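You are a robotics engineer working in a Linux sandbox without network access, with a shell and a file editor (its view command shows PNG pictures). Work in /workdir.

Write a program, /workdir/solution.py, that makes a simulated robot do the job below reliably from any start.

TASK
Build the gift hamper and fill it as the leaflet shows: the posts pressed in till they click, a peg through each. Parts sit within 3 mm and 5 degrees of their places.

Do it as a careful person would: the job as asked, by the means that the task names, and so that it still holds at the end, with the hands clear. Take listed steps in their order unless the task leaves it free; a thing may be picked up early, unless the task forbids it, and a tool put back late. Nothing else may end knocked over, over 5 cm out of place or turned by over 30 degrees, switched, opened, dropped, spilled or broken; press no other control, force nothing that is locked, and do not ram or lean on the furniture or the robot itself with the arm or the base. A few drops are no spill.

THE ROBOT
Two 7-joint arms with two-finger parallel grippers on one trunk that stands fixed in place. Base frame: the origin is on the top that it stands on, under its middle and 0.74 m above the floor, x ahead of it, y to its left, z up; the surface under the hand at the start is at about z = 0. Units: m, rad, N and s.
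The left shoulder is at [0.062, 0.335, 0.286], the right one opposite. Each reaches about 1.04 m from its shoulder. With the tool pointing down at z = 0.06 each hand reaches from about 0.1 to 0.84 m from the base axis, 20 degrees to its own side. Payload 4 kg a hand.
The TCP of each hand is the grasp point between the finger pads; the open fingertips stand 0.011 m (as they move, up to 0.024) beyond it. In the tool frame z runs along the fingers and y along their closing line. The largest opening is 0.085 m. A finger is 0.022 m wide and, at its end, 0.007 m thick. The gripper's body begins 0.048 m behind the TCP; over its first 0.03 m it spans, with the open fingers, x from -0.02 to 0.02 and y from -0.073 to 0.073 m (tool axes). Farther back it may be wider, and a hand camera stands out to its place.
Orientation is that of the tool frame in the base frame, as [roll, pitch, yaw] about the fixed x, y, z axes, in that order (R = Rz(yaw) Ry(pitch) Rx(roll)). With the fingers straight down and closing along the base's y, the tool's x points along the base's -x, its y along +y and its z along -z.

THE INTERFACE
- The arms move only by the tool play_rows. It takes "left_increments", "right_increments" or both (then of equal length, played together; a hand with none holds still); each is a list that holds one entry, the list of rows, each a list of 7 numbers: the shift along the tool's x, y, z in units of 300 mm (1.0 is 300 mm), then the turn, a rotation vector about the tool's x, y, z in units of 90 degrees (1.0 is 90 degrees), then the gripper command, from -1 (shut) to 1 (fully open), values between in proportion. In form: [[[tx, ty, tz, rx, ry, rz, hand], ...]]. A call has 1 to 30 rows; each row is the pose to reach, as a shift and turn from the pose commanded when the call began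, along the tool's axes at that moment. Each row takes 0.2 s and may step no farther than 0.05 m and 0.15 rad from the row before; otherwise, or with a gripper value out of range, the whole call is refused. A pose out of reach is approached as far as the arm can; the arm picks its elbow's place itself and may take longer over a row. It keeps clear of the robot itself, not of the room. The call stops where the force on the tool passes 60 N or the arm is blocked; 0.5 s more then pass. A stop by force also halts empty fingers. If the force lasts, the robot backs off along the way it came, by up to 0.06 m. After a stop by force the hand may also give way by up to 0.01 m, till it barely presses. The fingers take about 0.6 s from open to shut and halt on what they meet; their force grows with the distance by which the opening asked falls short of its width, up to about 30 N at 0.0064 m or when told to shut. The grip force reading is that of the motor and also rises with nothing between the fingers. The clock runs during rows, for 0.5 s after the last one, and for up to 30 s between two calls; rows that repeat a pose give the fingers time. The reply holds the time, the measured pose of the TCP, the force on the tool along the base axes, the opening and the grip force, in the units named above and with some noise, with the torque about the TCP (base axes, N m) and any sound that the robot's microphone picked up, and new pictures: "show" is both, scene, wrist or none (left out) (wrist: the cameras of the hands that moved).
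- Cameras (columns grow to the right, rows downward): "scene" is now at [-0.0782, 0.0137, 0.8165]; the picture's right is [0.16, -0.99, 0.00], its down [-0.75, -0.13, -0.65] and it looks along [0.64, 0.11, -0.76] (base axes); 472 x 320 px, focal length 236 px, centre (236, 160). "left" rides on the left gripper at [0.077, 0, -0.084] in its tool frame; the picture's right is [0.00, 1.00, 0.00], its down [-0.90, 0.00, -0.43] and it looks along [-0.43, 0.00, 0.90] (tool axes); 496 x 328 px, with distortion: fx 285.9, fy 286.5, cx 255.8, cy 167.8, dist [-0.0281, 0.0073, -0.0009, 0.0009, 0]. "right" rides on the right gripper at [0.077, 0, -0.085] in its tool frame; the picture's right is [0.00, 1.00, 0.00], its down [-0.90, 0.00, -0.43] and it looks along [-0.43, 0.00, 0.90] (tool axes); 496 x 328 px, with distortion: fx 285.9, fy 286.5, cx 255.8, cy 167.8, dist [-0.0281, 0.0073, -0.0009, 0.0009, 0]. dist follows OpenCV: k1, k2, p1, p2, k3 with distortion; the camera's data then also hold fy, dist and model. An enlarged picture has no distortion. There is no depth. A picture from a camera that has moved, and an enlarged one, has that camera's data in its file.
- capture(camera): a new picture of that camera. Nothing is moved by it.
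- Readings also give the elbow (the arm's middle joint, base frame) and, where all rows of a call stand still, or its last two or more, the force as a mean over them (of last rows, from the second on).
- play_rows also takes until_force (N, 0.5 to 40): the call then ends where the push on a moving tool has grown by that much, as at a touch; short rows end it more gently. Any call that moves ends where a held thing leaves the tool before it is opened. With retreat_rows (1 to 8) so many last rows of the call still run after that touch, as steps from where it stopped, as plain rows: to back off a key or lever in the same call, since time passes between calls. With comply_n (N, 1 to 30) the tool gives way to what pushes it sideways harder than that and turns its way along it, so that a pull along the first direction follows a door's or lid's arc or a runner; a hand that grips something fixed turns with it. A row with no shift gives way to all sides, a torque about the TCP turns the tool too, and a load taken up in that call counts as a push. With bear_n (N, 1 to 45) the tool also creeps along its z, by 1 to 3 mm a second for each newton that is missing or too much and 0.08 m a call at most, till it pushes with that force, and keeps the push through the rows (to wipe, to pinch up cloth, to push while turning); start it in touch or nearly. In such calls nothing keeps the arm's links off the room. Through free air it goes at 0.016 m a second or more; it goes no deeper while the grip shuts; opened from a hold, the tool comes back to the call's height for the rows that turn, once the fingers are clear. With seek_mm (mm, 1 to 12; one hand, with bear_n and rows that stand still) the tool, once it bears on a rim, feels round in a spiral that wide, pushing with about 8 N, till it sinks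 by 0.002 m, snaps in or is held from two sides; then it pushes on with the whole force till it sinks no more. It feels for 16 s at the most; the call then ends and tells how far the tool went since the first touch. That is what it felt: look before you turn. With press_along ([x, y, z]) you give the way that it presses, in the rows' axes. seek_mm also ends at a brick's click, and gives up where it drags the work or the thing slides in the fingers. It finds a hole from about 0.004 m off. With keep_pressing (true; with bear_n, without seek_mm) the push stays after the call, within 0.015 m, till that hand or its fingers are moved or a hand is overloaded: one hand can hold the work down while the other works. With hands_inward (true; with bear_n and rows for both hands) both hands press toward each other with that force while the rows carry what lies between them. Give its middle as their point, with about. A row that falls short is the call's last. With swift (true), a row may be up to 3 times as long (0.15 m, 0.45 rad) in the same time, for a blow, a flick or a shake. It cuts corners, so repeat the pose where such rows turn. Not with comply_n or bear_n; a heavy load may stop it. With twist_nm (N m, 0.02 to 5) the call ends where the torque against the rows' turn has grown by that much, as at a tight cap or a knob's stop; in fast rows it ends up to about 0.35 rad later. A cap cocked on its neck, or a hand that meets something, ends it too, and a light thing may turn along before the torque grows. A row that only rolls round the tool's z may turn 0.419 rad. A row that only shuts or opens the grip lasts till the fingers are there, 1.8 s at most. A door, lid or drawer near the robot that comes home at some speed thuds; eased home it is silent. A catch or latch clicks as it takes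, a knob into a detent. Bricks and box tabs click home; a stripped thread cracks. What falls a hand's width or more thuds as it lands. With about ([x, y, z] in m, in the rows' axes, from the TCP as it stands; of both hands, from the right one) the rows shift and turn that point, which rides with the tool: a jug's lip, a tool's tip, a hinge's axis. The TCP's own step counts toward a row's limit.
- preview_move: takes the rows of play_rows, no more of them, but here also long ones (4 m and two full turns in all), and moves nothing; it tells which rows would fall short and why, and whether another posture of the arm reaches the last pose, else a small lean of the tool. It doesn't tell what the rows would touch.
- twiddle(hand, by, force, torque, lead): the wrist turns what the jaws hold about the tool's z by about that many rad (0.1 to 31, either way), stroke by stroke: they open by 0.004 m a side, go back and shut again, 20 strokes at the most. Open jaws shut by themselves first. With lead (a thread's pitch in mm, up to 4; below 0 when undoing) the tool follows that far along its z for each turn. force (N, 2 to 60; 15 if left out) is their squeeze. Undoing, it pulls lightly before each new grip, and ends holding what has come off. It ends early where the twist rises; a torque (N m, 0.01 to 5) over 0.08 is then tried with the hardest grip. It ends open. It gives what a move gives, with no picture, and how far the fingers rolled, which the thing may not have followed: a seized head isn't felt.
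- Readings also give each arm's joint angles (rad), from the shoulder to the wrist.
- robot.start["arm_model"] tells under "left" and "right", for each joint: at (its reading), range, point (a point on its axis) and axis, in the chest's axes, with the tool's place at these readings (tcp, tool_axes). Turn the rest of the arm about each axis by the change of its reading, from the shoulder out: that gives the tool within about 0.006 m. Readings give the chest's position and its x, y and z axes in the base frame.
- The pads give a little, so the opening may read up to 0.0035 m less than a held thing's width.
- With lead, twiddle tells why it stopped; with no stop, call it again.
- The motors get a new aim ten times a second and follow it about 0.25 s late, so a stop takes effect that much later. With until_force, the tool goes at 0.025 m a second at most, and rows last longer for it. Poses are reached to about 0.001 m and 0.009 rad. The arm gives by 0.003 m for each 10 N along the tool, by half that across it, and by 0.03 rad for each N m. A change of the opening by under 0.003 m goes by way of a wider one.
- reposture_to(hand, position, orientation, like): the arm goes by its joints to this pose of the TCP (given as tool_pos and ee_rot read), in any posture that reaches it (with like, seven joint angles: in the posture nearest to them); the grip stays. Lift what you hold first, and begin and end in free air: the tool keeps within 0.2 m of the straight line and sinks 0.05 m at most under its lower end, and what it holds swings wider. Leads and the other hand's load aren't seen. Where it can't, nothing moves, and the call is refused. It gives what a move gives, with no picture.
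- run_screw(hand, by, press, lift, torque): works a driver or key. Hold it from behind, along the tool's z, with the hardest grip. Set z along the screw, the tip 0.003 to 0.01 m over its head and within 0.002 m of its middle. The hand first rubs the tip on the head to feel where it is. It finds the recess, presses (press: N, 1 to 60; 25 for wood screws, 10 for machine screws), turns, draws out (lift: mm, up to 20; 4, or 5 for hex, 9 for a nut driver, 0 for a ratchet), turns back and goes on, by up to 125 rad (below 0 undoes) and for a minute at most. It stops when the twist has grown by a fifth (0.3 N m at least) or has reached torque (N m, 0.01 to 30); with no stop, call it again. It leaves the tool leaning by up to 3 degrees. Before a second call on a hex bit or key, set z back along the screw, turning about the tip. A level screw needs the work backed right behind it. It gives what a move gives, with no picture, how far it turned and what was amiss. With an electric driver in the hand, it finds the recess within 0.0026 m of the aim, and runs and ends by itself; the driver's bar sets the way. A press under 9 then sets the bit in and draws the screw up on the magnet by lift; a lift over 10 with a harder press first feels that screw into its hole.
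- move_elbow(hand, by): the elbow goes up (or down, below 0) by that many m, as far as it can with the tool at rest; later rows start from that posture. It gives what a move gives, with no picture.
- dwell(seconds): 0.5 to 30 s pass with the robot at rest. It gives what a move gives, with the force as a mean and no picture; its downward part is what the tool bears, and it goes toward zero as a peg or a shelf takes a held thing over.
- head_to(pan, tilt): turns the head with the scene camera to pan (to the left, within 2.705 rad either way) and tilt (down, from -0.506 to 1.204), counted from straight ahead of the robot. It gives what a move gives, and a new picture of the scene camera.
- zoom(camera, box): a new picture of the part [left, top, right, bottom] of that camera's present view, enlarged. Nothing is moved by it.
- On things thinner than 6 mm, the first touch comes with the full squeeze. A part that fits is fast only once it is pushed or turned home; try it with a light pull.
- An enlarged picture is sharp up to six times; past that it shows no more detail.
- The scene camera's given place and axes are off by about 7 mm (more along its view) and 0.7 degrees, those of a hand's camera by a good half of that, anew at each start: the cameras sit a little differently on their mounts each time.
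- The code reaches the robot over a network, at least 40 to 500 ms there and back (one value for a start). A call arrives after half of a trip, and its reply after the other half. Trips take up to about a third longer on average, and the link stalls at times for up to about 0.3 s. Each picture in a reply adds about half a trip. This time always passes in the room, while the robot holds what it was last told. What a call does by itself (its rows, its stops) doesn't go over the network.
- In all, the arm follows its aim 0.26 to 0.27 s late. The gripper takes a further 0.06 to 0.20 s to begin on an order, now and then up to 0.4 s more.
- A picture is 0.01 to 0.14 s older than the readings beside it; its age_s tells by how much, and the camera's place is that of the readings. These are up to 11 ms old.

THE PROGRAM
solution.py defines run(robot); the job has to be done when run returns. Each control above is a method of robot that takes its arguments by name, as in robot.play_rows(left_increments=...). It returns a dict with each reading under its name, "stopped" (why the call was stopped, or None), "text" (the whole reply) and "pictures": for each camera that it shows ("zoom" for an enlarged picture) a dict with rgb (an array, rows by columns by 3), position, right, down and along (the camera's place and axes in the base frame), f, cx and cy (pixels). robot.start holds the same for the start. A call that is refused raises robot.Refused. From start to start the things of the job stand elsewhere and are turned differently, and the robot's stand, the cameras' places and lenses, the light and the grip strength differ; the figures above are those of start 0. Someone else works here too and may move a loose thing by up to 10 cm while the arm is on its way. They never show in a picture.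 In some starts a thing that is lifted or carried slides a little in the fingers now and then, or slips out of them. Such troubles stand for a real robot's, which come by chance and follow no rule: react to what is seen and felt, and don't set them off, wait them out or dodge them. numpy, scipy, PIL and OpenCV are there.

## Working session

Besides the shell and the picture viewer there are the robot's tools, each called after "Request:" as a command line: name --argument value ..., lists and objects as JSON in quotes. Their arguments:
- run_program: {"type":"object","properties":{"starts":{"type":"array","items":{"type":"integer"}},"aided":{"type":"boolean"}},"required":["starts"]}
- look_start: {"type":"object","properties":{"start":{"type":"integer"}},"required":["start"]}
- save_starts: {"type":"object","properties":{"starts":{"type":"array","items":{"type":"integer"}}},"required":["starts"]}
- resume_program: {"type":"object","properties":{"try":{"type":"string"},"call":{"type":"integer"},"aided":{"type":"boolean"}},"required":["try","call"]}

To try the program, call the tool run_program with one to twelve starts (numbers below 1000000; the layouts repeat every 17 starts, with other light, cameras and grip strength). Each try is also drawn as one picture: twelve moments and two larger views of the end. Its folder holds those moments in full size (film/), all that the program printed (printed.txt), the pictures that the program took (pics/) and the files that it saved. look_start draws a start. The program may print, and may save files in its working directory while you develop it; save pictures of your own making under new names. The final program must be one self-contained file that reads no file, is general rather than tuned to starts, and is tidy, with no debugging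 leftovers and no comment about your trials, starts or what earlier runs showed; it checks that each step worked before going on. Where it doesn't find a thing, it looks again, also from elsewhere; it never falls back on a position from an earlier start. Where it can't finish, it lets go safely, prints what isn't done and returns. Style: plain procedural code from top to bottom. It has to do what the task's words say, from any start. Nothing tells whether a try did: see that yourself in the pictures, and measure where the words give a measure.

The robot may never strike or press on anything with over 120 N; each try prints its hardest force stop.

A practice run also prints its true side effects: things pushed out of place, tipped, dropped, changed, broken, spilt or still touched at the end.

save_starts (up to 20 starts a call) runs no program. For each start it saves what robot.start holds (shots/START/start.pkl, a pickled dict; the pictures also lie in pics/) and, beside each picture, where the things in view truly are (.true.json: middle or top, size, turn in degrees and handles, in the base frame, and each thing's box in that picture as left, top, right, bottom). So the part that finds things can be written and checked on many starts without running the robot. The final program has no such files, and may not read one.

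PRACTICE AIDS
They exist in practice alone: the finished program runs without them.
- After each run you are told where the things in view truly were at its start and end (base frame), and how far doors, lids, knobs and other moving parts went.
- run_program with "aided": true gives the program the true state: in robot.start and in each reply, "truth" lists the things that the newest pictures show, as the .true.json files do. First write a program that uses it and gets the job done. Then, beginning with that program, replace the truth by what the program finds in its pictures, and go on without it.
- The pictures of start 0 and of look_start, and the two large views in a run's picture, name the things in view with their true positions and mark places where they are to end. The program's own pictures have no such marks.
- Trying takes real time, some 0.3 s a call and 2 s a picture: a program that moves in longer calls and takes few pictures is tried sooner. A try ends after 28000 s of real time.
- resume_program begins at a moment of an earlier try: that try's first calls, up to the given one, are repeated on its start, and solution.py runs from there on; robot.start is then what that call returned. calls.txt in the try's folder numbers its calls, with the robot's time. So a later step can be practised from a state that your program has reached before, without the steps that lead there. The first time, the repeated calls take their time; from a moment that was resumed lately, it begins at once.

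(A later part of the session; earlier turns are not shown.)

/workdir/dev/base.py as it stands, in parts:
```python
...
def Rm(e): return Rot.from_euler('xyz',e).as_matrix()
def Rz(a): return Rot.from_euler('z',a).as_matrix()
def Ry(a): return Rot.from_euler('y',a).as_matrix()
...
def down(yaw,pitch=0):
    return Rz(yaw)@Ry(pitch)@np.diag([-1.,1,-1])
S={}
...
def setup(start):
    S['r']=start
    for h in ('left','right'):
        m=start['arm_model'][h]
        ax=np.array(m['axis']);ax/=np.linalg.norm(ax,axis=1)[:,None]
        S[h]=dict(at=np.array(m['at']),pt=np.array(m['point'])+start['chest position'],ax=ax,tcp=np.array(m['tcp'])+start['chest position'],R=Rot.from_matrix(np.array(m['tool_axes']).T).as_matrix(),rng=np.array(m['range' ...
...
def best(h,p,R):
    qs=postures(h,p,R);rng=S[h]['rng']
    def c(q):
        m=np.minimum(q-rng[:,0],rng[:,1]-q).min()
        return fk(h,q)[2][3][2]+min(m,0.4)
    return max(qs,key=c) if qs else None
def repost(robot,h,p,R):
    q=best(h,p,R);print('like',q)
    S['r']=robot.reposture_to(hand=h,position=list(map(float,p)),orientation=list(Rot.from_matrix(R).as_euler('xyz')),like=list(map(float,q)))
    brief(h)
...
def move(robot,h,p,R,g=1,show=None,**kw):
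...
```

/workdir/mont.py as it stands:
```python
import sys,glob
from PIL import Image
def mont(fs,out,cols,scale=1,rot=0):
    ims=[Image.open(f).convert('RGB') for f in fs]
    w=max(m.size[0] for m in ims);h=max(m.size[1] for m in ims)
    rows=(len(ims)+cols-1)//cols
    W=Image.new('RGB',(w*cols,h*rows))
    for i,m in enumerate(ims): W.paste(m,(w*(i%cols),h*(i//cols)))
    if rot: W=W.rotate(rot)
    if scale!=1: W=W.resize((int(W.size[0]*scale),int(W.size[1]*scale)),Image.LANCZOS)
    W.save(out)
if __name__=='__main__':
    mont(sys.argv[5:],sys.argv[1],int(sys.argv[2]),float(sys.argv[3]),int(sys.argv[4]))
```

View /workdir/pics/leaf.png

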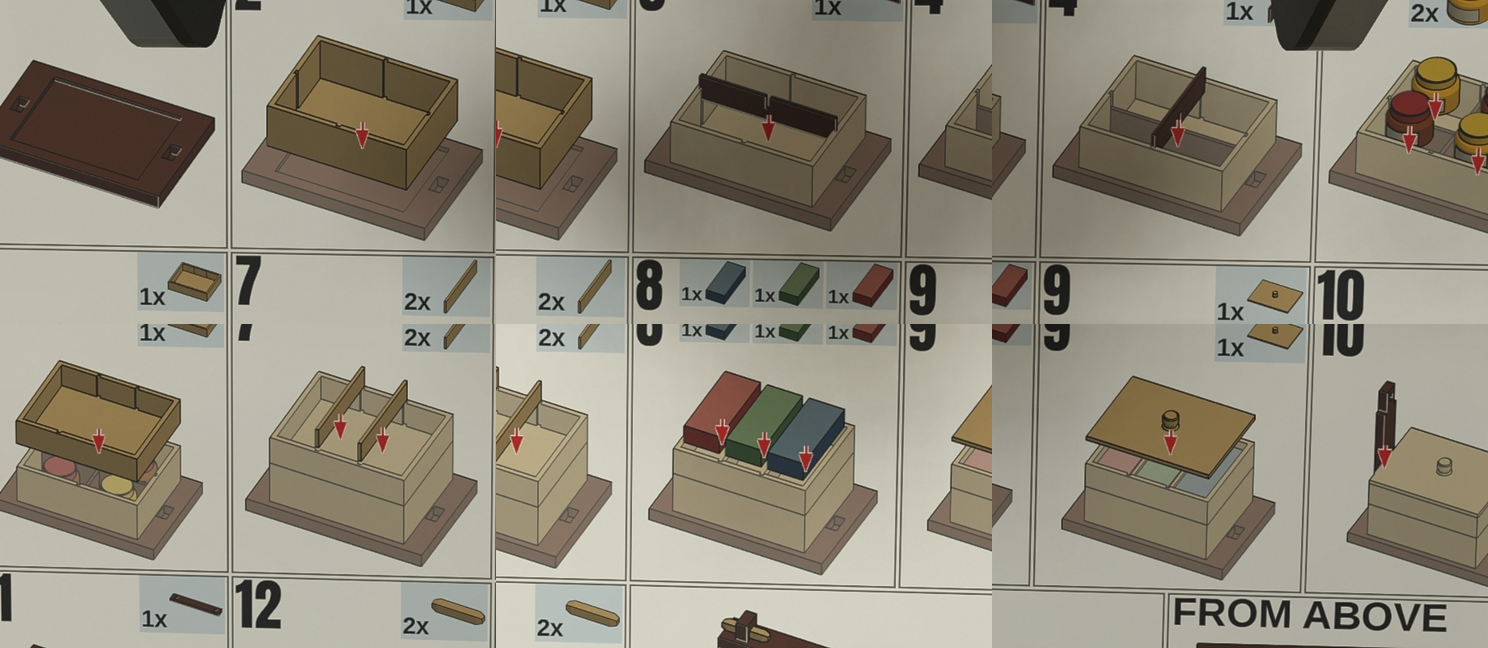

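View /workdir/pics/leaf2.png

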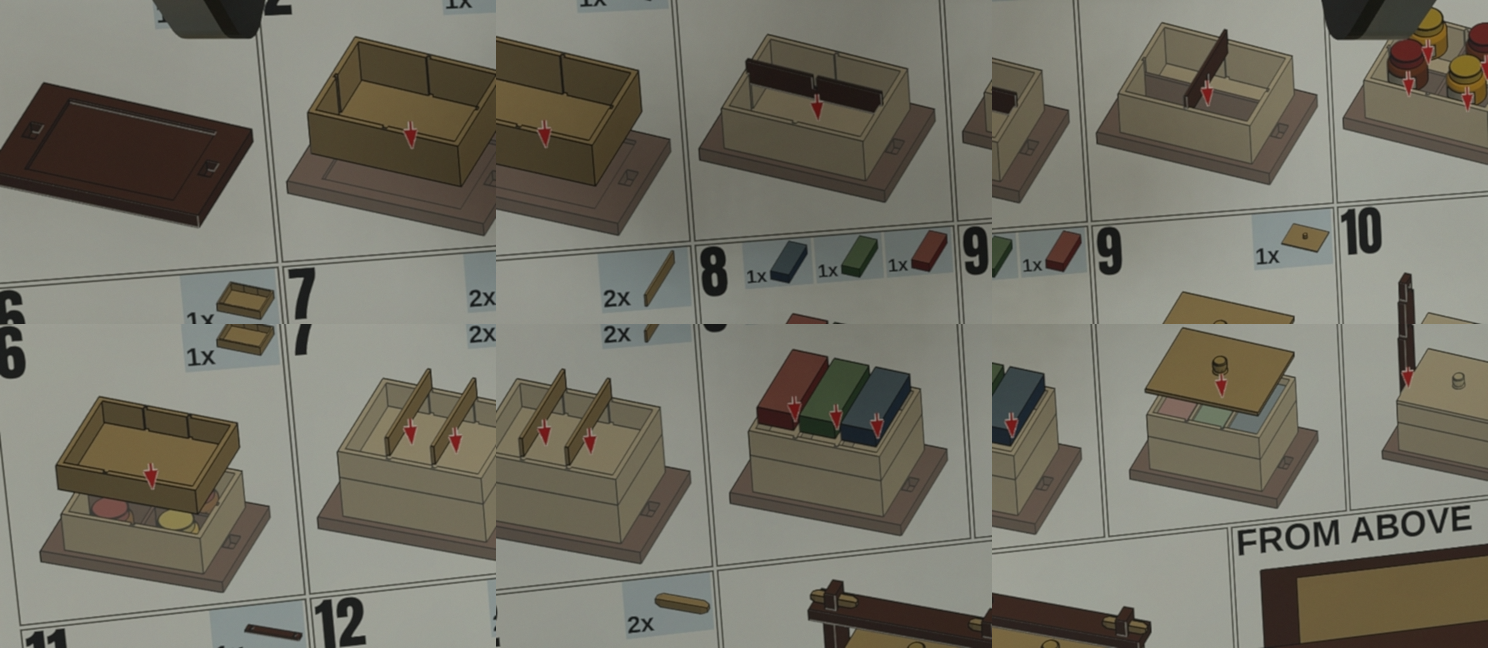

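```bash
cd /workdir
cat >> dev/base.py <<'E'
def project(c,P):
    P=np.atleast_2d(P)-c['position']
    z=P@c['along'];x=P@c['right']/z;y=P@c['down']/z
    if 'dist' in c:
        k1,k2,p1,p2,k3=c['dist'];r2=x*x+y*y;f=1+k1*r2+k2*r2*r2+k3*r2**3
        x,y=x*f+2*p1*x*y+p2*(r2+2*x*x),y*f+p1*(r2+2*y*y)+2*p2*x*y
    return np.c_[c['f']*x+c['cx'],c.get('fy',c['f'])*y+c['cy']]
def campose(h):
    r=S['r'];c0=S['cam0'][h];p=np.array(r[h+'_tool_pos']);R=Rm(r[h+'_ee_rot'])
    c=dict(c0)
    c['position']=p+R@c0['position']
    for k in ('right','down','along'): c[k]=R@c0[k]
    return c
def initcam(st):
    S['cam0']={}
    for h in ('left','right'):
        c=dict(st['pictures'][h]);p=np.array(st[h+'_tool_pos']);R=Rm(st[h+'_ee_rot'])
        c['position']=R.T@(c['position']-p)
        for k in ('right','down','along'): c[k]=R.T@c[k]
        S['cam0'][h]=c
LOG=[]
def zoomat(robot,h,P,rad,tag=''):
    c=campose(h);u=project(c,np.array(P))[0];d=(np.array(P)-c['position'])@c['along']
    hh=min(max(rad/d*c['f'],28),163);ww=hh*496/328
    x=np.clip(u[0],ww,496-ww);y=np.clip(u[1],hh,328-hh)
    r=robot.zoom(camera=h,box=[int(x-ww),int(y-hh),int(x+ww),int(y+hh)])
    LOG.append(dict(tag=tag,h=h,pic=r['pictures']['zoom'],pos=S['r'][h+'_tool_pos'],rot=S['r'][h+'_ee_rot'],truth=r.get('truth')))
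    return r
def viewpose(P,yaw,pitch,d):
    R=down(yaw,pitch)
    return np.array(P)-R@(np.array([0.077,0,-0.084])+d*np.array([-0.36,0,0.933])),R
E
cat > dev/e1.py <<'E'
import pickle
PLAN=[('right',[0.512,0.126,0.016],np.pi,0.2,0.24,[([0.512,0.126,0.016],0.09),([0.512+0.016,0.126-0.09,0.016],0.02),([0.512-0.016,0.126+0.09,0.016],0.02)]),
('right',[0.484,-0.096,0.04],np.pi,0.2,0.22,[([0.484,-0.096,0.04],0.08),([0.425,-0.07,0.03],0.025),([0.545,-0.07,0.03],0.025)]),
('right',[0.549,-0.313,0.01],np.pi,0.0,0.22,[([0.549,-0.313,0.01],0.09),([0.549,-0.313,0.02],0.025)]),
('right',[0.70,-0.29,0.0],np.pi,0.3,0.2,[([0.70,-0.29,0.0],0.07),([0.699,-0.253,0.0],0.025)]),
('right',[0.68,-0.09,0.0],np.pi,0.3,0.24,[([0.68,-0.09,0.0],0.1),([0.64,-0.02,0.0],0.04),([0.64,-0.16,0.0],0.04)]),
('right',[0.79,0.04,0.0],np.pi,0.4,0.22,[([0.79,0.04,0.0],0.09)]),
('right',[0.69,0.09,0.02],np.pi,0.3,0.2,[([0.69,0.09,0.02],0.07)]),
('right',[0.69,0.09,0.02],np.pi,-0.1,0.2,[([0.69,0.09,0.02],0.06)]),
('right',[0.69,0.09,0.02],np.pi/2+0.1,0.0,0.2,[([0.69,0.09,0.02],0.06)]),
('right',[0.55,-0.2,0.1],np.pi,0.0,0.25,[]),
('left',[0.491,0.374,0.05],np.pi,0.2,0.22,[([0.491,0.374,0.04],0.09)]),
('left',[0.663,0.355,0.02],np.pi,-0.2,0.2,[([0.663,0.355,0.02],0.035)]),
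('left',[0.67,0.5,0.02],np.pi,0,0.22,[([0.67,0.5,0.02],0.09)]),
]
def run(robot):
    setup(robot.start);initcam(robot.start)
    seen=set()
    for h,P,yaw,pitch,d,zs in PLAN:
        p,R=viewpose(P,yaw,pitch,d)
        if h not in seen:
            seen.add(h);repost(robot,h,[p[0],p[1],0.25],down(yaw))
        move(robot,h,p,R)
        for Q,rad in zs: zoomat(robot,h,Q,rad)
    pickle.dump(LOG,open('log.pkl','wb'))
E
cat dev/base.py dev/e1.py > solution.py
python3 -c "
exec(open('solution.py').read())
setup(pickle.load(open('shots/0/start.pkl','rb')))
for h,P,yaw,pitch,d,zs in PLAN:
  p,R=viewpose(P,yaw,pitch,d);q=best(h,p,R)
  print(p.round(3),None if q is None else q.round(2))
"
```

```text
[0.493 0.126 0.155] [ 0.92  0.79  0.07  1.19  0.12  1.04 -0.92]
[ 0.462 -0.096  0.159] [ 0.67  0.43  0.09  1.86  0.11  0.69 -0.67]
[ 0.551 -0.313  0.131] [ 0.06  0.61  0.05  1.61 -0.03  0.92 -0.  ]
[ 0.665 -0.29   0.097] [ 0.11  0.72  0.06  1.57 -0.03  0.55 -0.05]
[ 0.648 -0.09   0.136] [ 0.52  0.74  0.13  1.39  0.05  0.75 -0.47]
[0.745 0.04  0.113] [ 0.63  1.08  0.17  0.76  0.07  0.96 -0.61]
[0.655 0.09  0.117] [ 0.76  1.01  0.18  0.88  0.04  1.03 -0.7 ]
[0.695 0.09  0.123] None
[0.69  0.095 0.123] None
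[ 0.563 -0.2    0.249] [ 0.26  0.54  0.02  1.31 -0.01  1.29 -0.24]
[0.469 0.374 0.169] [-0.1   0.29  0.03  2.04 -0.06  0.62  0.18]
[0.678 0.355 0.122] [-0.02  1.08  0.06  0.68 -0.05  1.58  0.06]
[0.672 0.5   0.141] [-0.25  0.92  0.04  0.95 -0.04  1.28  0.29]
```

```bash
cd /workdir; python3 - <<'E'
s=open('dev/e1.py').read()
s=s.replace("('right',[0.69,0.09,0.02],np.pi,-0.1,0.2,[([0.69,0.09,0.02],0.06)]),\n('right',[0.69,0.09,0.02],np.pi/2+0.1,0.0,0.2,[([0.69,0.09,0.02],0.06)]),\n('right',[0.55,-0.2,0.1],np.pi,0.0,0.25,[]),","('right',[0.55,-0.3,0.1],np.pi,0.0,0.25,[]),")
s=s.replace("([0.67,0.5,0.02],0.09)]),\n","([0.67,0.5,0.02],0.09)]),\n('left',[0.69,0.09,0.02],np.pi,-0.1,0.2,[([0.69,0.09,0.02],0.06)]),\n('left',[0.69,0.09,0.02],np.pi*1.5,0.0,0.2,[([0.69,0.09,0.02],0.06)]),\n('left',[0.69,0.09,0.02],np.pi,0.95,0.2,[([0.69,0.09,0.02],0.06)]),\n")
open('dev/e1.py','w').write(s)
E
cat dev/base.py dev/e1.py > solution.py
python3 -c "
exec(open('solution.py').read())
setup(pickle.load(open('shots/0/start.pkl','rb')))
for h,P,yaw,pitch,d,zs in PLAN[-3:]:
  p,R=viewpose(P,yaw,pitch,d);q=best(h,p,R)
  print(p.round(3),None if q is None else q.round(2))
"
```

```text
[0.695 0.09  0.123] [ 0.42  1.21  0.45  0.39 -0.45  1.67 -0.25]
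[0.69  0.085 0.123] [ 0.39  1.06  0.08  0.7  -0.07  1.38 -1.91]
[0.604 0.09  0.076] [ 0.69  0.85  0.01  2.1  -0.79 -0.8   0.17]
```

```bash
cd /workdir; sed -i 's/np.pi,0.95,0.2/np.pi,0.75,0.2/' dev/e1.py; cat dev/base.py dev/e1.py > solution.py
```

```text
(no output)
```

Request:
run_program --starts '[0]' --aided true

```text
start 0: the program ran to its end; ended at 62 s after 37 calls; force stops 0; side effects: none; picture: runs/007_start0/film.png
truly, at the start (base frame, m): hamper plinth middle [0.512, 0.126, 0.008], turned 100.0 degrees; deep hamper tray middle [0.491, 0.374, 0.03], turned 106.0 degrees; shallow hamper tray middle [0.484, -0.096, 0.021], turned 86.0 degrees; long notched divider middle [0.654, 0.087, 0.02], turned 95.0 degrees; short notched divider middle [0.68, 0.089, 0.02], turned 95.0 degrees; plain divider middle [0.732, 0.094, 0.018], turned 95.0 degrees; plain divider middle [0.706, 0.092, 0.018], turned 95.0 degrees; small dark honey jar middle [0.663, 0.355, 0.021], turned 152.0 degrees; small dark honey jar middle [0.78, 0.431, 0.021], turned 68.0 degrees; small pale honey jar middle [0.675, 0.224, 0.021], turned -88.0 degrees; small pale honey jar middle [0.76, 0.31, 0.021], turned -124.0 degrees; red tea bar middle [0.706, 0.559, 0.012], turned -177.0 degrees; green tea bar middle [0.432, 0.561, 0.012], turned -17.0 degrees; blue tea bar middle [0.642, 0.46, 0.012], turned 3.0 degrees; hamper lid middle [0.549, -0.313, 0.014], turned -167.0 degrees; bamboo peg middle [0.699, -0.253, 0.005], turned -108.0 degrees
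truly, at the end (base frame, m): hamper plinth middle [0.512, 0.126, 0.008], turned 100.0 degrees; deep hamper tray middle [0.491, 0.374, 0.03], turned 106.0 degrees; shallow hamper tray middle [0.484, -0.096, 0.021], turned 86.0 degrees; long notched divider middle [0.654, 0.087, 0.02], turned 95.0 degrees; short notched divider middle [0.68, 0.089, 0.02], turned 95.0 degrees; plain divider middle [0.732, 0.094, 0.018], turned 95.0 degrees; plain divider middle [0.706, 0.092, 0.018], turned 95.0 degrees; small dark honey jar middle [0.663, 0.355, 0.021], turned 152.0 degrees; small dark honey jar middle [0.78, 0.431, 0.021], turned 68.0 degrees; small pale honey jar middle [0.675, 0.224, 0.021], turned -88.0 degrees; small pale honey jar middle [0.76, 0.31, 0.021], turned -124.0 degrees; red tea bar middle [0.706, 0.559, 0.012], turned -177.0 degrees; green tea bar middle [0.432, 0.561, 0.012], turned -17.0 degrees; blue tea bar middle [0.642, 0.46, 0.012], turned 3.0 degrees; hamper lid middle [0.549, -0.313, 0.014], turned -167.0 degrees; hamper handle rail middle [0.796, 0.048, 0.007], turned 94.0 degrees
 ["right joints allow a turn about the tool's z of: [3.316, -4.189]"]
27.8 right [0.7444, 0.0408, 0.1123] [3.138, -0.395, 0.002] F [-0.2, 0.1, 0.2] T [0.03, 0.0, 0.0] open 0.0853 0.1 q [0.658, 1.093, 0.248, 0.75, -0.007, 0.977, -0.576] None ["right joints allow a turn about the tool's z of: [2.793, -4.014]"]
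29.9 right [0.6542, 0.0891, 0.1169] [-3.131, -0.307, 0.0] F [0.4, 0.4, -0.1] T [-0.03, 0.0, 0.0] open 0.0853 0.0 q [0.78, 0.998, 0.234, 0.911, -0.016, 0.995, -0.668] None ["right joints allow a turn about the tool's z of: [2.793, -4.189]"]
33.7 right [0.562, -0.2986, 0.2507] [3.138, -0.002, 0.002] F [-0.5, -0.3, 0.6] T [0.02, 0.01, -0.02] open 0.0853 0.0 q [0.176, 0.503, 0.187, 1.379, -0.089, 1.267, 0.016] None ["right joints allow a turn about the tool's z of: [3.84, -3.84]"]
like [-0.03370602  0.29807292  0.10077846  1.6937423  -0.03245842  1.15126745
  0.14342956]
42.6 left [0.4692, 0.3741, 0.2496] [-3.142, 0.002, 0.0] F [0.1, -0.3, -0.2] T [0.01, 0.01, 0.02] open 0.0853 0.1 q [-0.028, 0.3, 0.108, 1.693, -0.035, 1.152, 0.145] None []
44.3 left [0.468, 0.3747, 0.1703] [3.14, -0.202, 0.0] F [0.4, 0.4, -0.6] T [0.02, 0.02, -0.02] open 0.0853 0.1 q [-0.066, 0.288, 0.082, 2.04, -0.093, 0.616, 0.213] None ["left joints allow a turn about the tool's z of: [4.014, -4.363]"]
47.2 left [0.6788, 0.3545, 0.1194] [-3.136, 0.203, -0.002] F [1.1, -0.1, 0.8] T [0.03, 0.03, 0.0] open 0.0853 0.0 q [-0.003, 1.086, 0.11, 0.675, -0.079, 1.587, 0.073] None ["left joints allow a turn about the tool's z of: [3.142, -3.316]"]
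49.3 left [0.6732, 0.5013, 0.1397] [3.133, -0.005, 0.003] F [0.3, 0.5, -0.7] T [-0.02, 0.01, -0.03] open 0.0853 0.2 q [-0.244, 0.92, 0.087, 0.946, -0.082, 1.276, 0.319] None ["left joints allow a turn about the tool's z of: [3.142, -3.665]"]
52.8 left [0.694, 0.0909, 0.1222] [-3.135, 0.103, 0.002] F [1.3, 0.5, -0.4] T [-0.03, 0.04, -0.01] open 0.0853 0.1 q [0.36, 1.21, 0.089, 0.374, -0.11, 1.66, -0.33] None ["left joints allow a turn about the tool's z of: [3.491, -2.793]"]
56.8 left [0.6901, 0.0826, 0.1236] [3.138, 0.002, 1.571] F [-0.1, -0.2, -0.8] T [-0.01, -0.05, -0.01] open 0.0853 0.0 q [0.468, 1.065, 0.323, 0.707, -0.286, 1.398, -1.829] None ["left joints allow a turn about the tool's z of: [5.236, -1.396]"]
60.9 left [0.6168, 0.0899, 0.0918] [-3.142, -0.745, -0.005] F [-0.5, 0.3, 0.3] T [-0.06, 0.0, -0.05] open 0.0853 0.1 q [1.089, 0.84, 0.737, 1.965, 0.456, -0.152, -1.182] None ["left joints allow a turn about the tool's z of: [6.109, -3.84]"]
```

```bash
cd /workdir; ls runs/007_start0 ; ls runs/007_start0/pics/*zoom.png | wc -l; f=($(ls runs/007_start0/pics/*zoom.png)); python3 mont.py pics/a.png 4 1 180 ${f[@]:0:12}; python3 mont.py pics/b.png 4 1 180 ${f[@]:12:12}; python3 -c "
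import pickle
L=pickle.load(open('runs/007_start0/log.pkl','rb'))
s=set()
for l in L:
  for t in l['truth']['things'] if isinstance(l['truth'],dict) else l['truth']:
    k=(t['name'],tuple(t['centre']))
    if k not in s and ('post' in k[0] or 'peg' in k[0] or 'rail' in k[0] or 'rack' in k[0]): s.add(k);print(t)
"
```

```text
calls.txt
film
film.png
log.pkl
pics
printed.txt
solution.py
21
{'name': 'bamboo peg', 'centre': [0.699, -0.253, 0.005], 'size': [0.05, 0.009, 0.009], 'yaw': -108.0, 'tilt': 0, 'foot_top_z': [0.0, 0.009]}
```

View /workdir/pics/a.png

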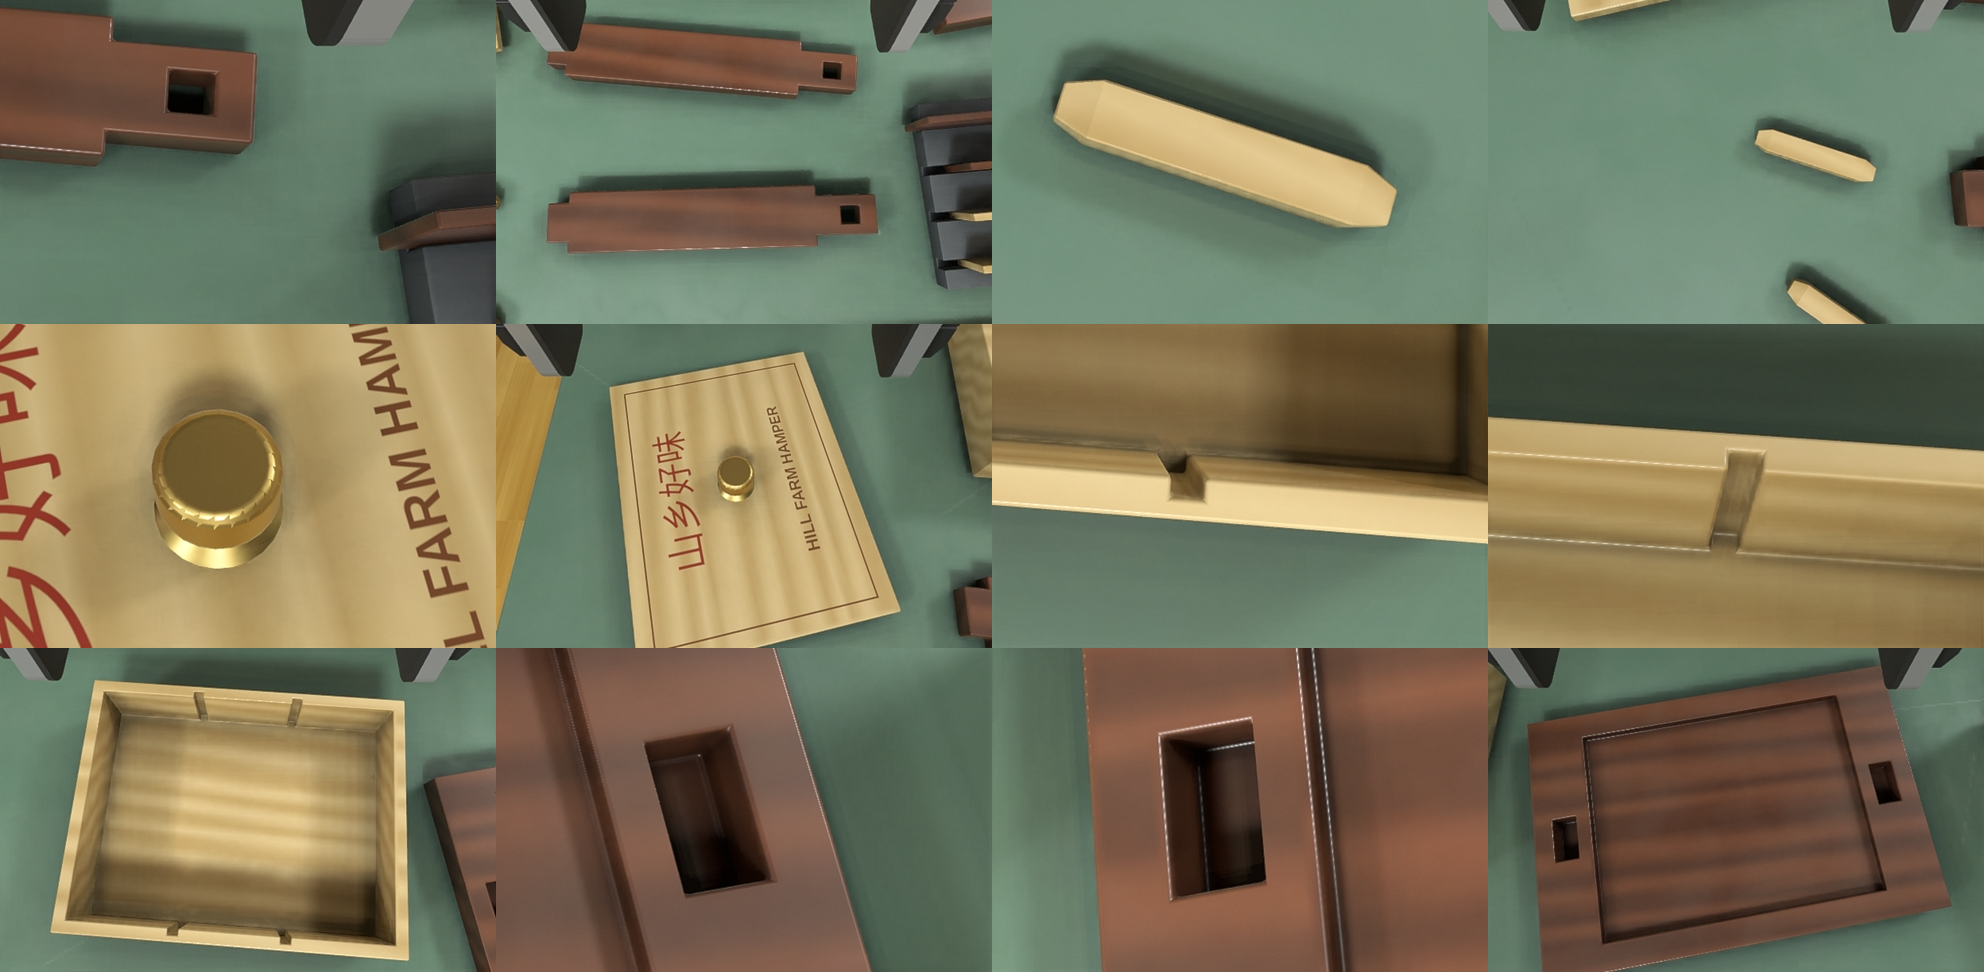

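View /workdir/pics/b.png

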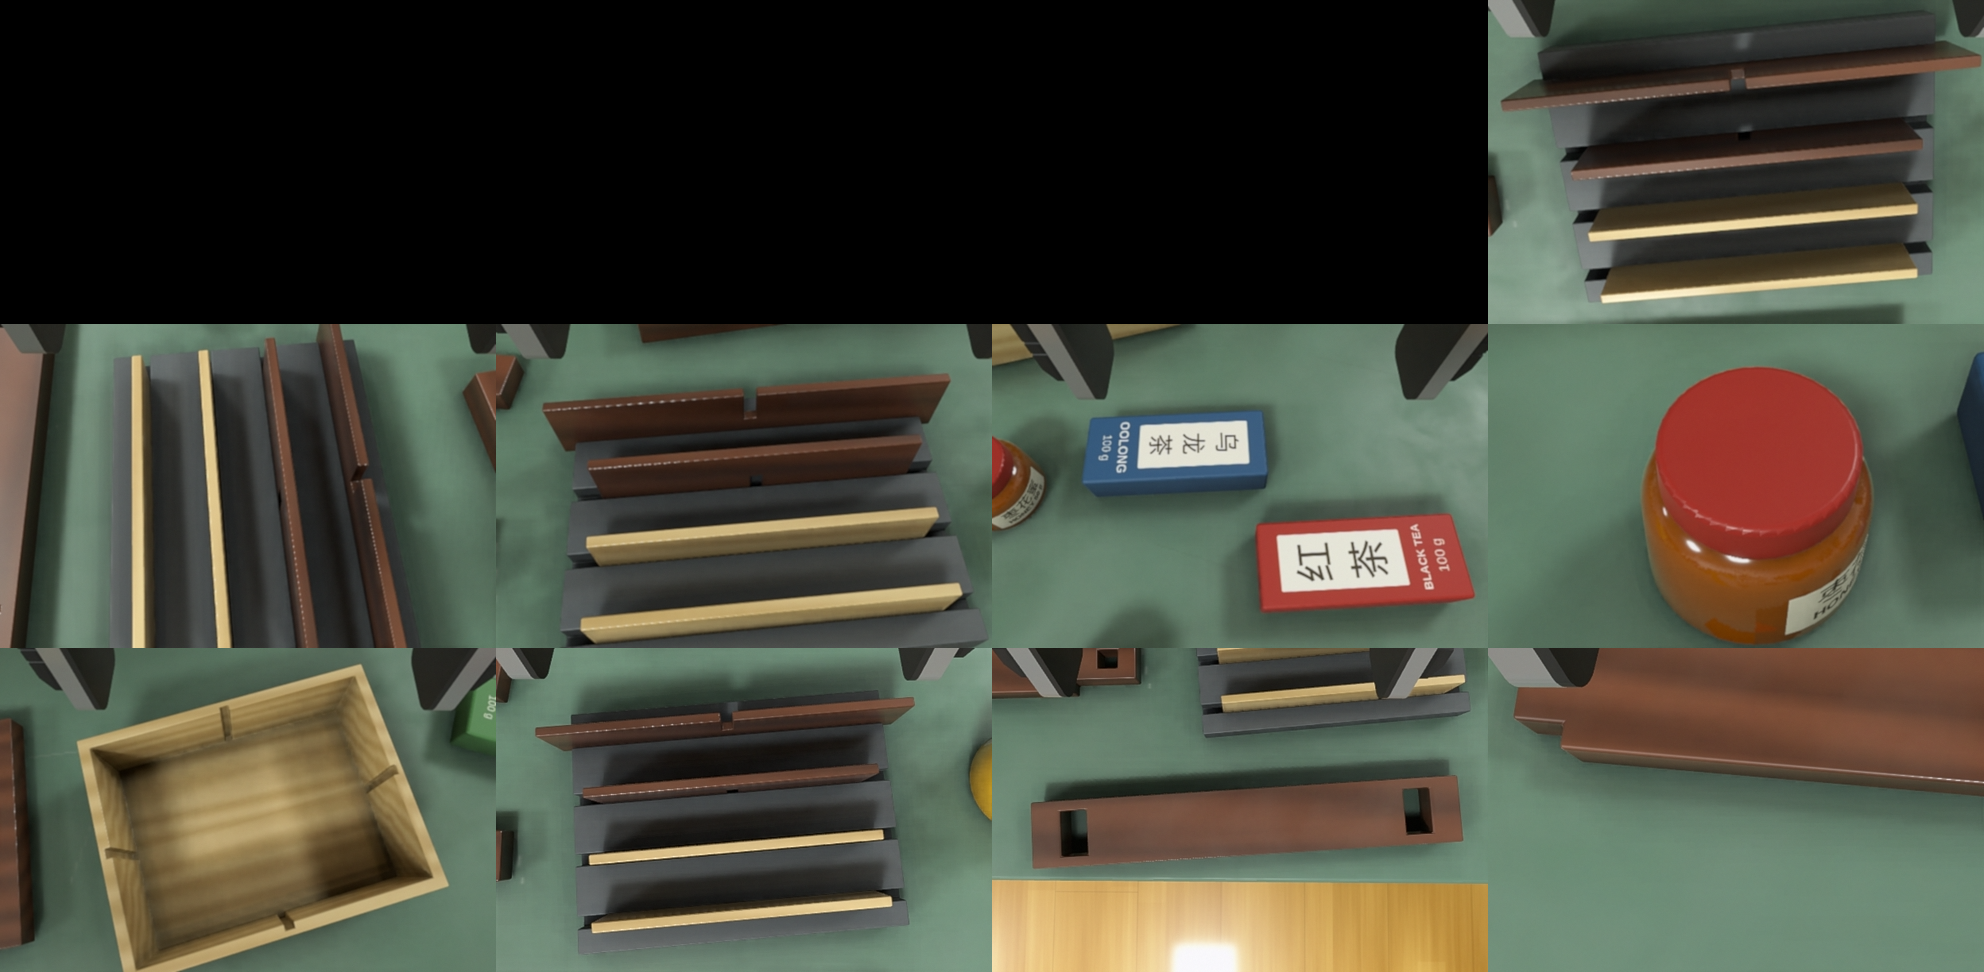

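```bash
cd /workdir; cat > dev/ortho.py <<'E'
import pickle,cv2,numpy as np
exec(open('dev/base.py').read())
def ortho(pic,c,yaw,z,w,h,res):
    xs=np.arange(-w/2,w/2+1e-9,res);ys=np.arange(h/2,-h/2-1e-9,-res)
    X,Y=np.meshgrid(xs,ys)
    P=np.c_[X.ravel(),Y.ravel(),np.zeros(X.size)]@Rz(np.radians(yaw)).T+[c[0],c[1],z]
    u=project(pic,P).astype(np.float32).reshape(X.shape+(2,))
    im=cv2.remap(np.ascontiguousarray(pic['rgb']),u[...,0],u[...,1],cv2.INTER_CUBIC)
    im=np.ascontiguousarray(im[...,::-1])
    return im,xs,ys
def grid(im,xs,ys,step=0.01):
    res=xs[1]-xs[0]
    for v in np.arange(-0.2,0.2001,step):
        i=int(round((v-xs[0])/res))
        if 0<=i<len(xs):
            im[::6,i]=(255,255,0);cv2.putText(im,str(int(round(v*1000))),(i+2,12),0,0.4,(255,255,255))
        j=int(round((ys[0]-v)/res))
        if 0<=j<len(ys):
            im[j,::6]=(255,255,0);cv2.putText(im,str(int(round(v*1000))),(2,j-2),0,0.4,(255,255,255))
    return im
E
python3 - <<'E'
exec(open('dev/ortho.py').read())
L=pickle.load(open('runs/007_start0/log.pkl','rb'))
for i,l in enumerate(L): p=l['pic'];print(i,p['rgb'].shape,p['position'],p['along'],p['f'],p['cx'],p['cy'],p.get('age_s'),l['pos'])
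a=grid(*ortho(L[0]['pic'],(0.512,0.126),100,0.016,0.24,0.16,0.00025))
b=grid(*ortho(L[3]['pic'],(0.484,-0.096),86,0.041,0.24,0.16,0.00025))
c=grid(*ortho(L[10]['pic'],(0.675,-0.085),90,0.012,0.24,0.16,0.00025))
d=grid(*ortho(L[13]['pic'],(0.796,0.048),94,0.014,0.24,0.16,0.00025))
cv2.imwrite('pics/a.png',np.vstack([np.hstack([a,b]),np.hstack([c,d])]))
E
```

```text
0 (324, 496, 3) [0.5522 0.1254 0.2541] [-0.2464  0.0017 -0.9692] 430.8 249.6 194.3 0.053 [0.4946, 0.1258, 0.1566]
1 (324, 496, 3) [0.5523 0.1254 0.2542] [-0.2463  0.002  -0.9692] 1647.5 -369.8 397.7 0.031 [0.4946, 0.1258, 0.1566]
2 (324, 496, 3) [0.5523 0.1254 0.2542] [-0.2463  0.002  -0.9692] 1645.1 858.1 177.9 0.052 [0.4946, 0.1258, 0.1566]
3 (324, 496, 3) [ 0.5174 -0.096   0.255 ] [-0.2432  0.004  -0.97  ] 437.2 248.1 200.3 0.033 [0.4593, -0.0957, 0.1568]
4 (324, 496, 3) [ 0.5164 -0.0963  0.2556] [-0.2352  0.0054 -0.9719] 1565.3 414.9 -72.3 0.031 [0.4593, -0.0957, 0.1568]
5 (324, 496, 3) [ 0.5165 -0.0962  0.2557] [-0.2349  0.0056 -0.972 ] 1366.4 416.1 681.3 0.029 [0.4593, -0.0957, 0.1568]
6 (324, 496, 3) [ 0.6284 -0.3133  0.2176] [-0.4257 -0.0022 -0.9049] 394.7 251.0 189.6 0.051 [0.553, -0.3142, 0.1324]
7 (324, 496, 3) [ 0.6283 -0.313   0.2178] [-0.4252 -0.0027 -0.9052] 1385.4 259.2 231.3 0.049 [0.553, -0.3142, 0.1324]
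8 (324, 496, 3) [ 0.7127 -0.2898  0.1998] [-0.146  -0.0021 -0.9892] 457.0 250.5 197.9 0.055 [0.665, -0.2898, 0.0959]
9 (324, 496, 3) [ 0.7126 -0.2898  0.2   ] [-0.1456 -0.0021 -0.9893] 1293.8 495.1 254.0 0.03 [0.665, -0.2898, 0.0959]
10 (324, 496, 3) [ 0.6952 -0.0904  0.2418] [-1.431e-01  3.000e-04 -9.898e-01] 387.8 250.3 191.9 0.051 [0.6479, -0.0898, 0.1383]
11 (324, 496, 3) [ 0.6952 -0.0903  0.2418] [-1.429e-01  9.000e-04 -9.898e-01] 999.3 536.8 72.9 0.049 [0.6479, -0.0898, 0.1383]
12 (324, 496, 3) [ 0.6952 -0.0904  0.2417] [-1.431e-01  7.000e-04 -9.897e-01] 1002.0 -33.5 76.3 0.037 [0.6479, -0.0898, 0.1383]
13 (324, 496, 3) [0.7817 0.041  0.2211] [-0.0481  0.0013 -0.9989] 391.3 248.1 193.5 0.026 [0.7444, 0.0408, 0.1123]
14 (324, 496, 3) [0.701  0.0882 0.221 ] [-0.1381  0.0106 -0.9904] 459.5 248.9 197.3 0.055 [0.6542, 0.0891, 0.1169]
15 (324, 496, 3) [0.5265 0.3747 0.2688] [-2.391e-01  7.000e-04 -9.710e-01] 411.1 248.8 200.3 0.052 [0.468, 0.3747, 0.1703]
16 (324, 496, 3) [0.7712 0.3542 0.1865] [-0.6029  0.0063 -0.7978] 916.6 250.8 230.5 0.048 [0.6788, 0.3545, 0.1194]
17 (324, 496, 3) [0.7494 0.503  0.2254] [-0.4258 -0.0067 -0.9048] 389.6 248.9 190.0 0.024 [0.6732, 0.5013, 0.1397]
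18 (324, 496, 3) [0.7794 0.0901 0.1977] [-0.5223  0.004  -0.8527] 535.7 245.0 208.8 0.042 [0.694, 0.0909, 0.1222]
19 (324, 496, 3) [0.6904 0.1599 0.2082] [ 0.0017 -0.4307 -0.9025] 538.4 251.7 213.8 0.024 [0.6901, 0.0826, 0.1236]
20 (324, 496, 3) [0.6165 0.0903 0.2062] [ 0.2956 -0.001  -0.9553] 538.7 251.7 206.2 0.04 [0.6168, 0.0899, 0.0918]
```

View /workdir/pics/a.png

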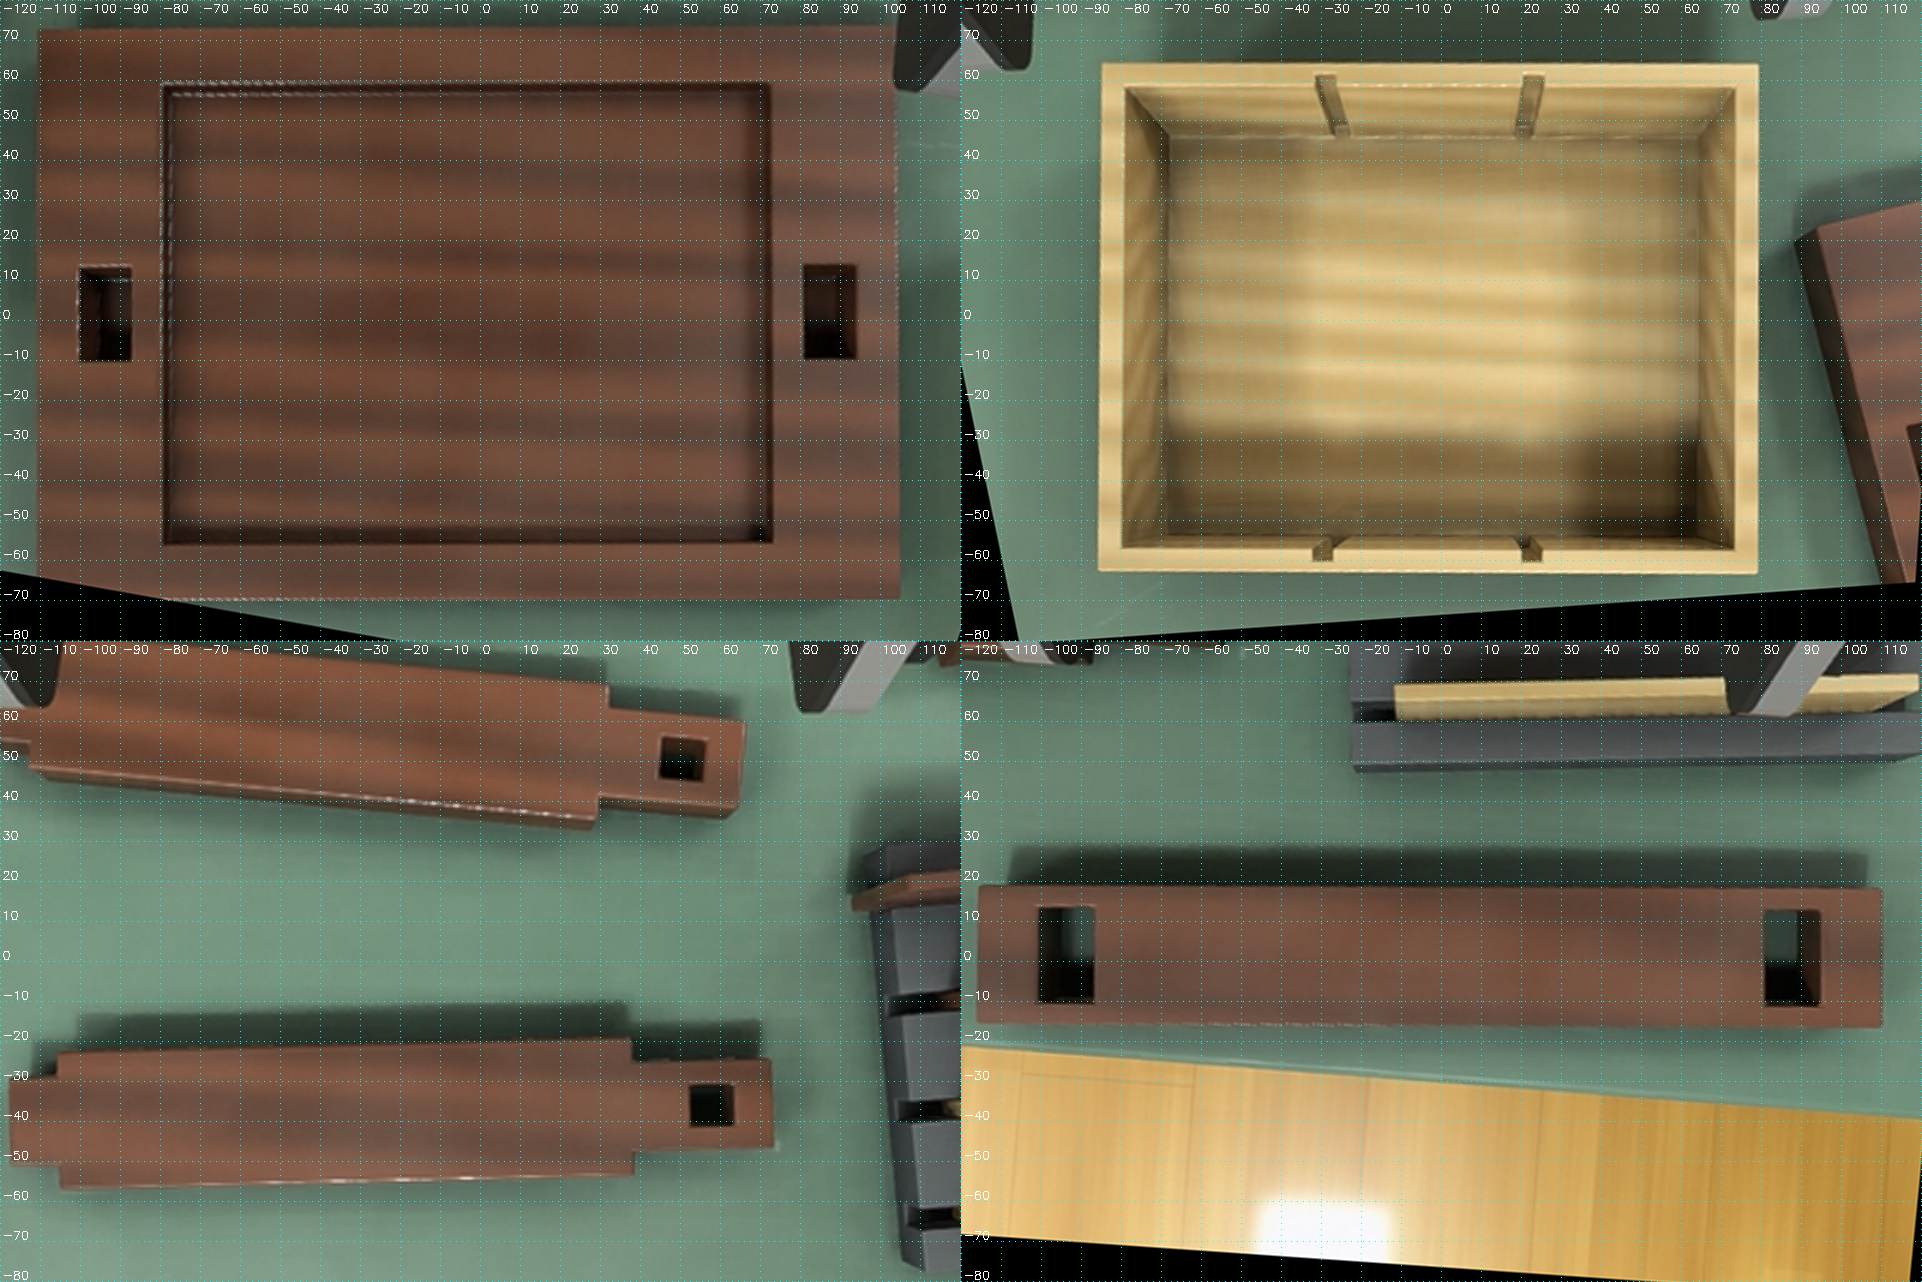

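```bash
cd /workdir
cat > dev/e1.py <<'E'
import pickle
def pose(h):
    r=S['r'];return np.array(r[h+'_tool_pos']),Rm(r[h+'_ee_rot'])
def err(h,p,R,tag):
    a,B=pose(h);print(tag,S['r']['time'],((a-p)*1000).round(1),(Rot.from_matrix(B@R.T).as_rotvec()*1000).round(1),S['r'][h+'_force'],S['r'][h+'_opening'],S['r']['stopped'])
brief=lambda h:None
def run(robot):
    setup(robot.start);initcam(robot.start)
    h='right'
    repost(robot,h,[0.5,-0.2,0.25],down(np.pi))
    for p,R in (([0.6,-0.1,0.15],down(np.pi+0.5)),([0.55,0.05,0.15],down(np.pi-1,0.2)),([0.75,-0.16,0.05],down(np.pi,0.1))):
        p=np.array(p)
        move(robot,h,p,R);err(h,p,R,'move')
        for i in range(2): S['r']=robot.dwell(seconds=0.5);err(h,p,R,'dwell')
        for i in range(3):
            move(robot,h,p,R);err(h,p,R,'corr')
        S['r']=robot.dwell(seconds=0.5);err(h,p,R,'dwell')
    p=np.array([0.66,-0.4,0.04]);R=down(np.pi)
    move(robot,h,p+[0,0,0.06],R)
    for g in (1,0.5,0,-0.5,-0.8,-1):
        move(robot,h,p,R,g);move(robot,h,p,R,g);move(robot,h,p,R,g)
        move(robot,h,p-[0,0,0.035],R,g,until_force=3);err(h,p*[1,1,0],R,'touch %s'%g)
        S['r']=robot.dwell(seconds=0.5);err(h,p*[1,1,0],R,'dwell')
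    print(S['r']['text'])
    move(robot,h,[0.55,-0.1,0.2],down(np.pi),0)
    repost(robot,'left',[0.55,0.35,0.27],down(np.pi))
    move(robot,'left',[0.55,0.12,0.22],down(np.pi/2,0)@Ry(0)@Rz(np.pi*0.99)@Ry(-0.9) if 0 else down(np.pi*1.5,-0.9))
    print(S['r']['text'])
    zoomat(robot,'left',[0.55,-0.1,0.27],0.13)
    move(robot,h,[0.55,-0.1,0.2],down(np.pi/2),-0.85)
    zoomat(robot,'left',[0.55,-0.1,0.23],0.06)
    move(robot,h,[0.55,-0.1,0.2],down(np.pi/2),0);move(robot,h,[0.55,-0.1,0.2],down(np.pi/2),0)
    zoomat(robot,'left',[0.55,-0.1,0.23],0.06)
    pickle.dump(LOG,open('log.pkl','wb'))
E
cat dev/base.py dev/e1.py > solution.py
python3 -c "
exec(open('solution.py').read())
setup(pickle.load(open('shots/0/start.pkl','rb')))
R=down(np.pi*1.5,-0.9);print(R, R@[-0.43,0,0.9],R@[0.077,0,-0.084], best('left',[0.55,0.12,0.22],R))
"
```

```text
[[ 1.38025140e-16  1.00000000e+00 -1.73933514e-16]
 [ 6.21609968e-01 -2.22044605e-16 -7.83326910e-01]
 [-7.83326910e-01  0.00000000e+00 -6.21609968e-01]] [-2.15890973e-16 -9.72286505e-01 -2.22618400e-01] [ 2.52383510e-17  1.13663428e-01 -8.10093471e-03] [-0.02821326  0.6506774   0.06309646  1.64426523 -1.02884341  1.21829287
 -0.91789722]
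```

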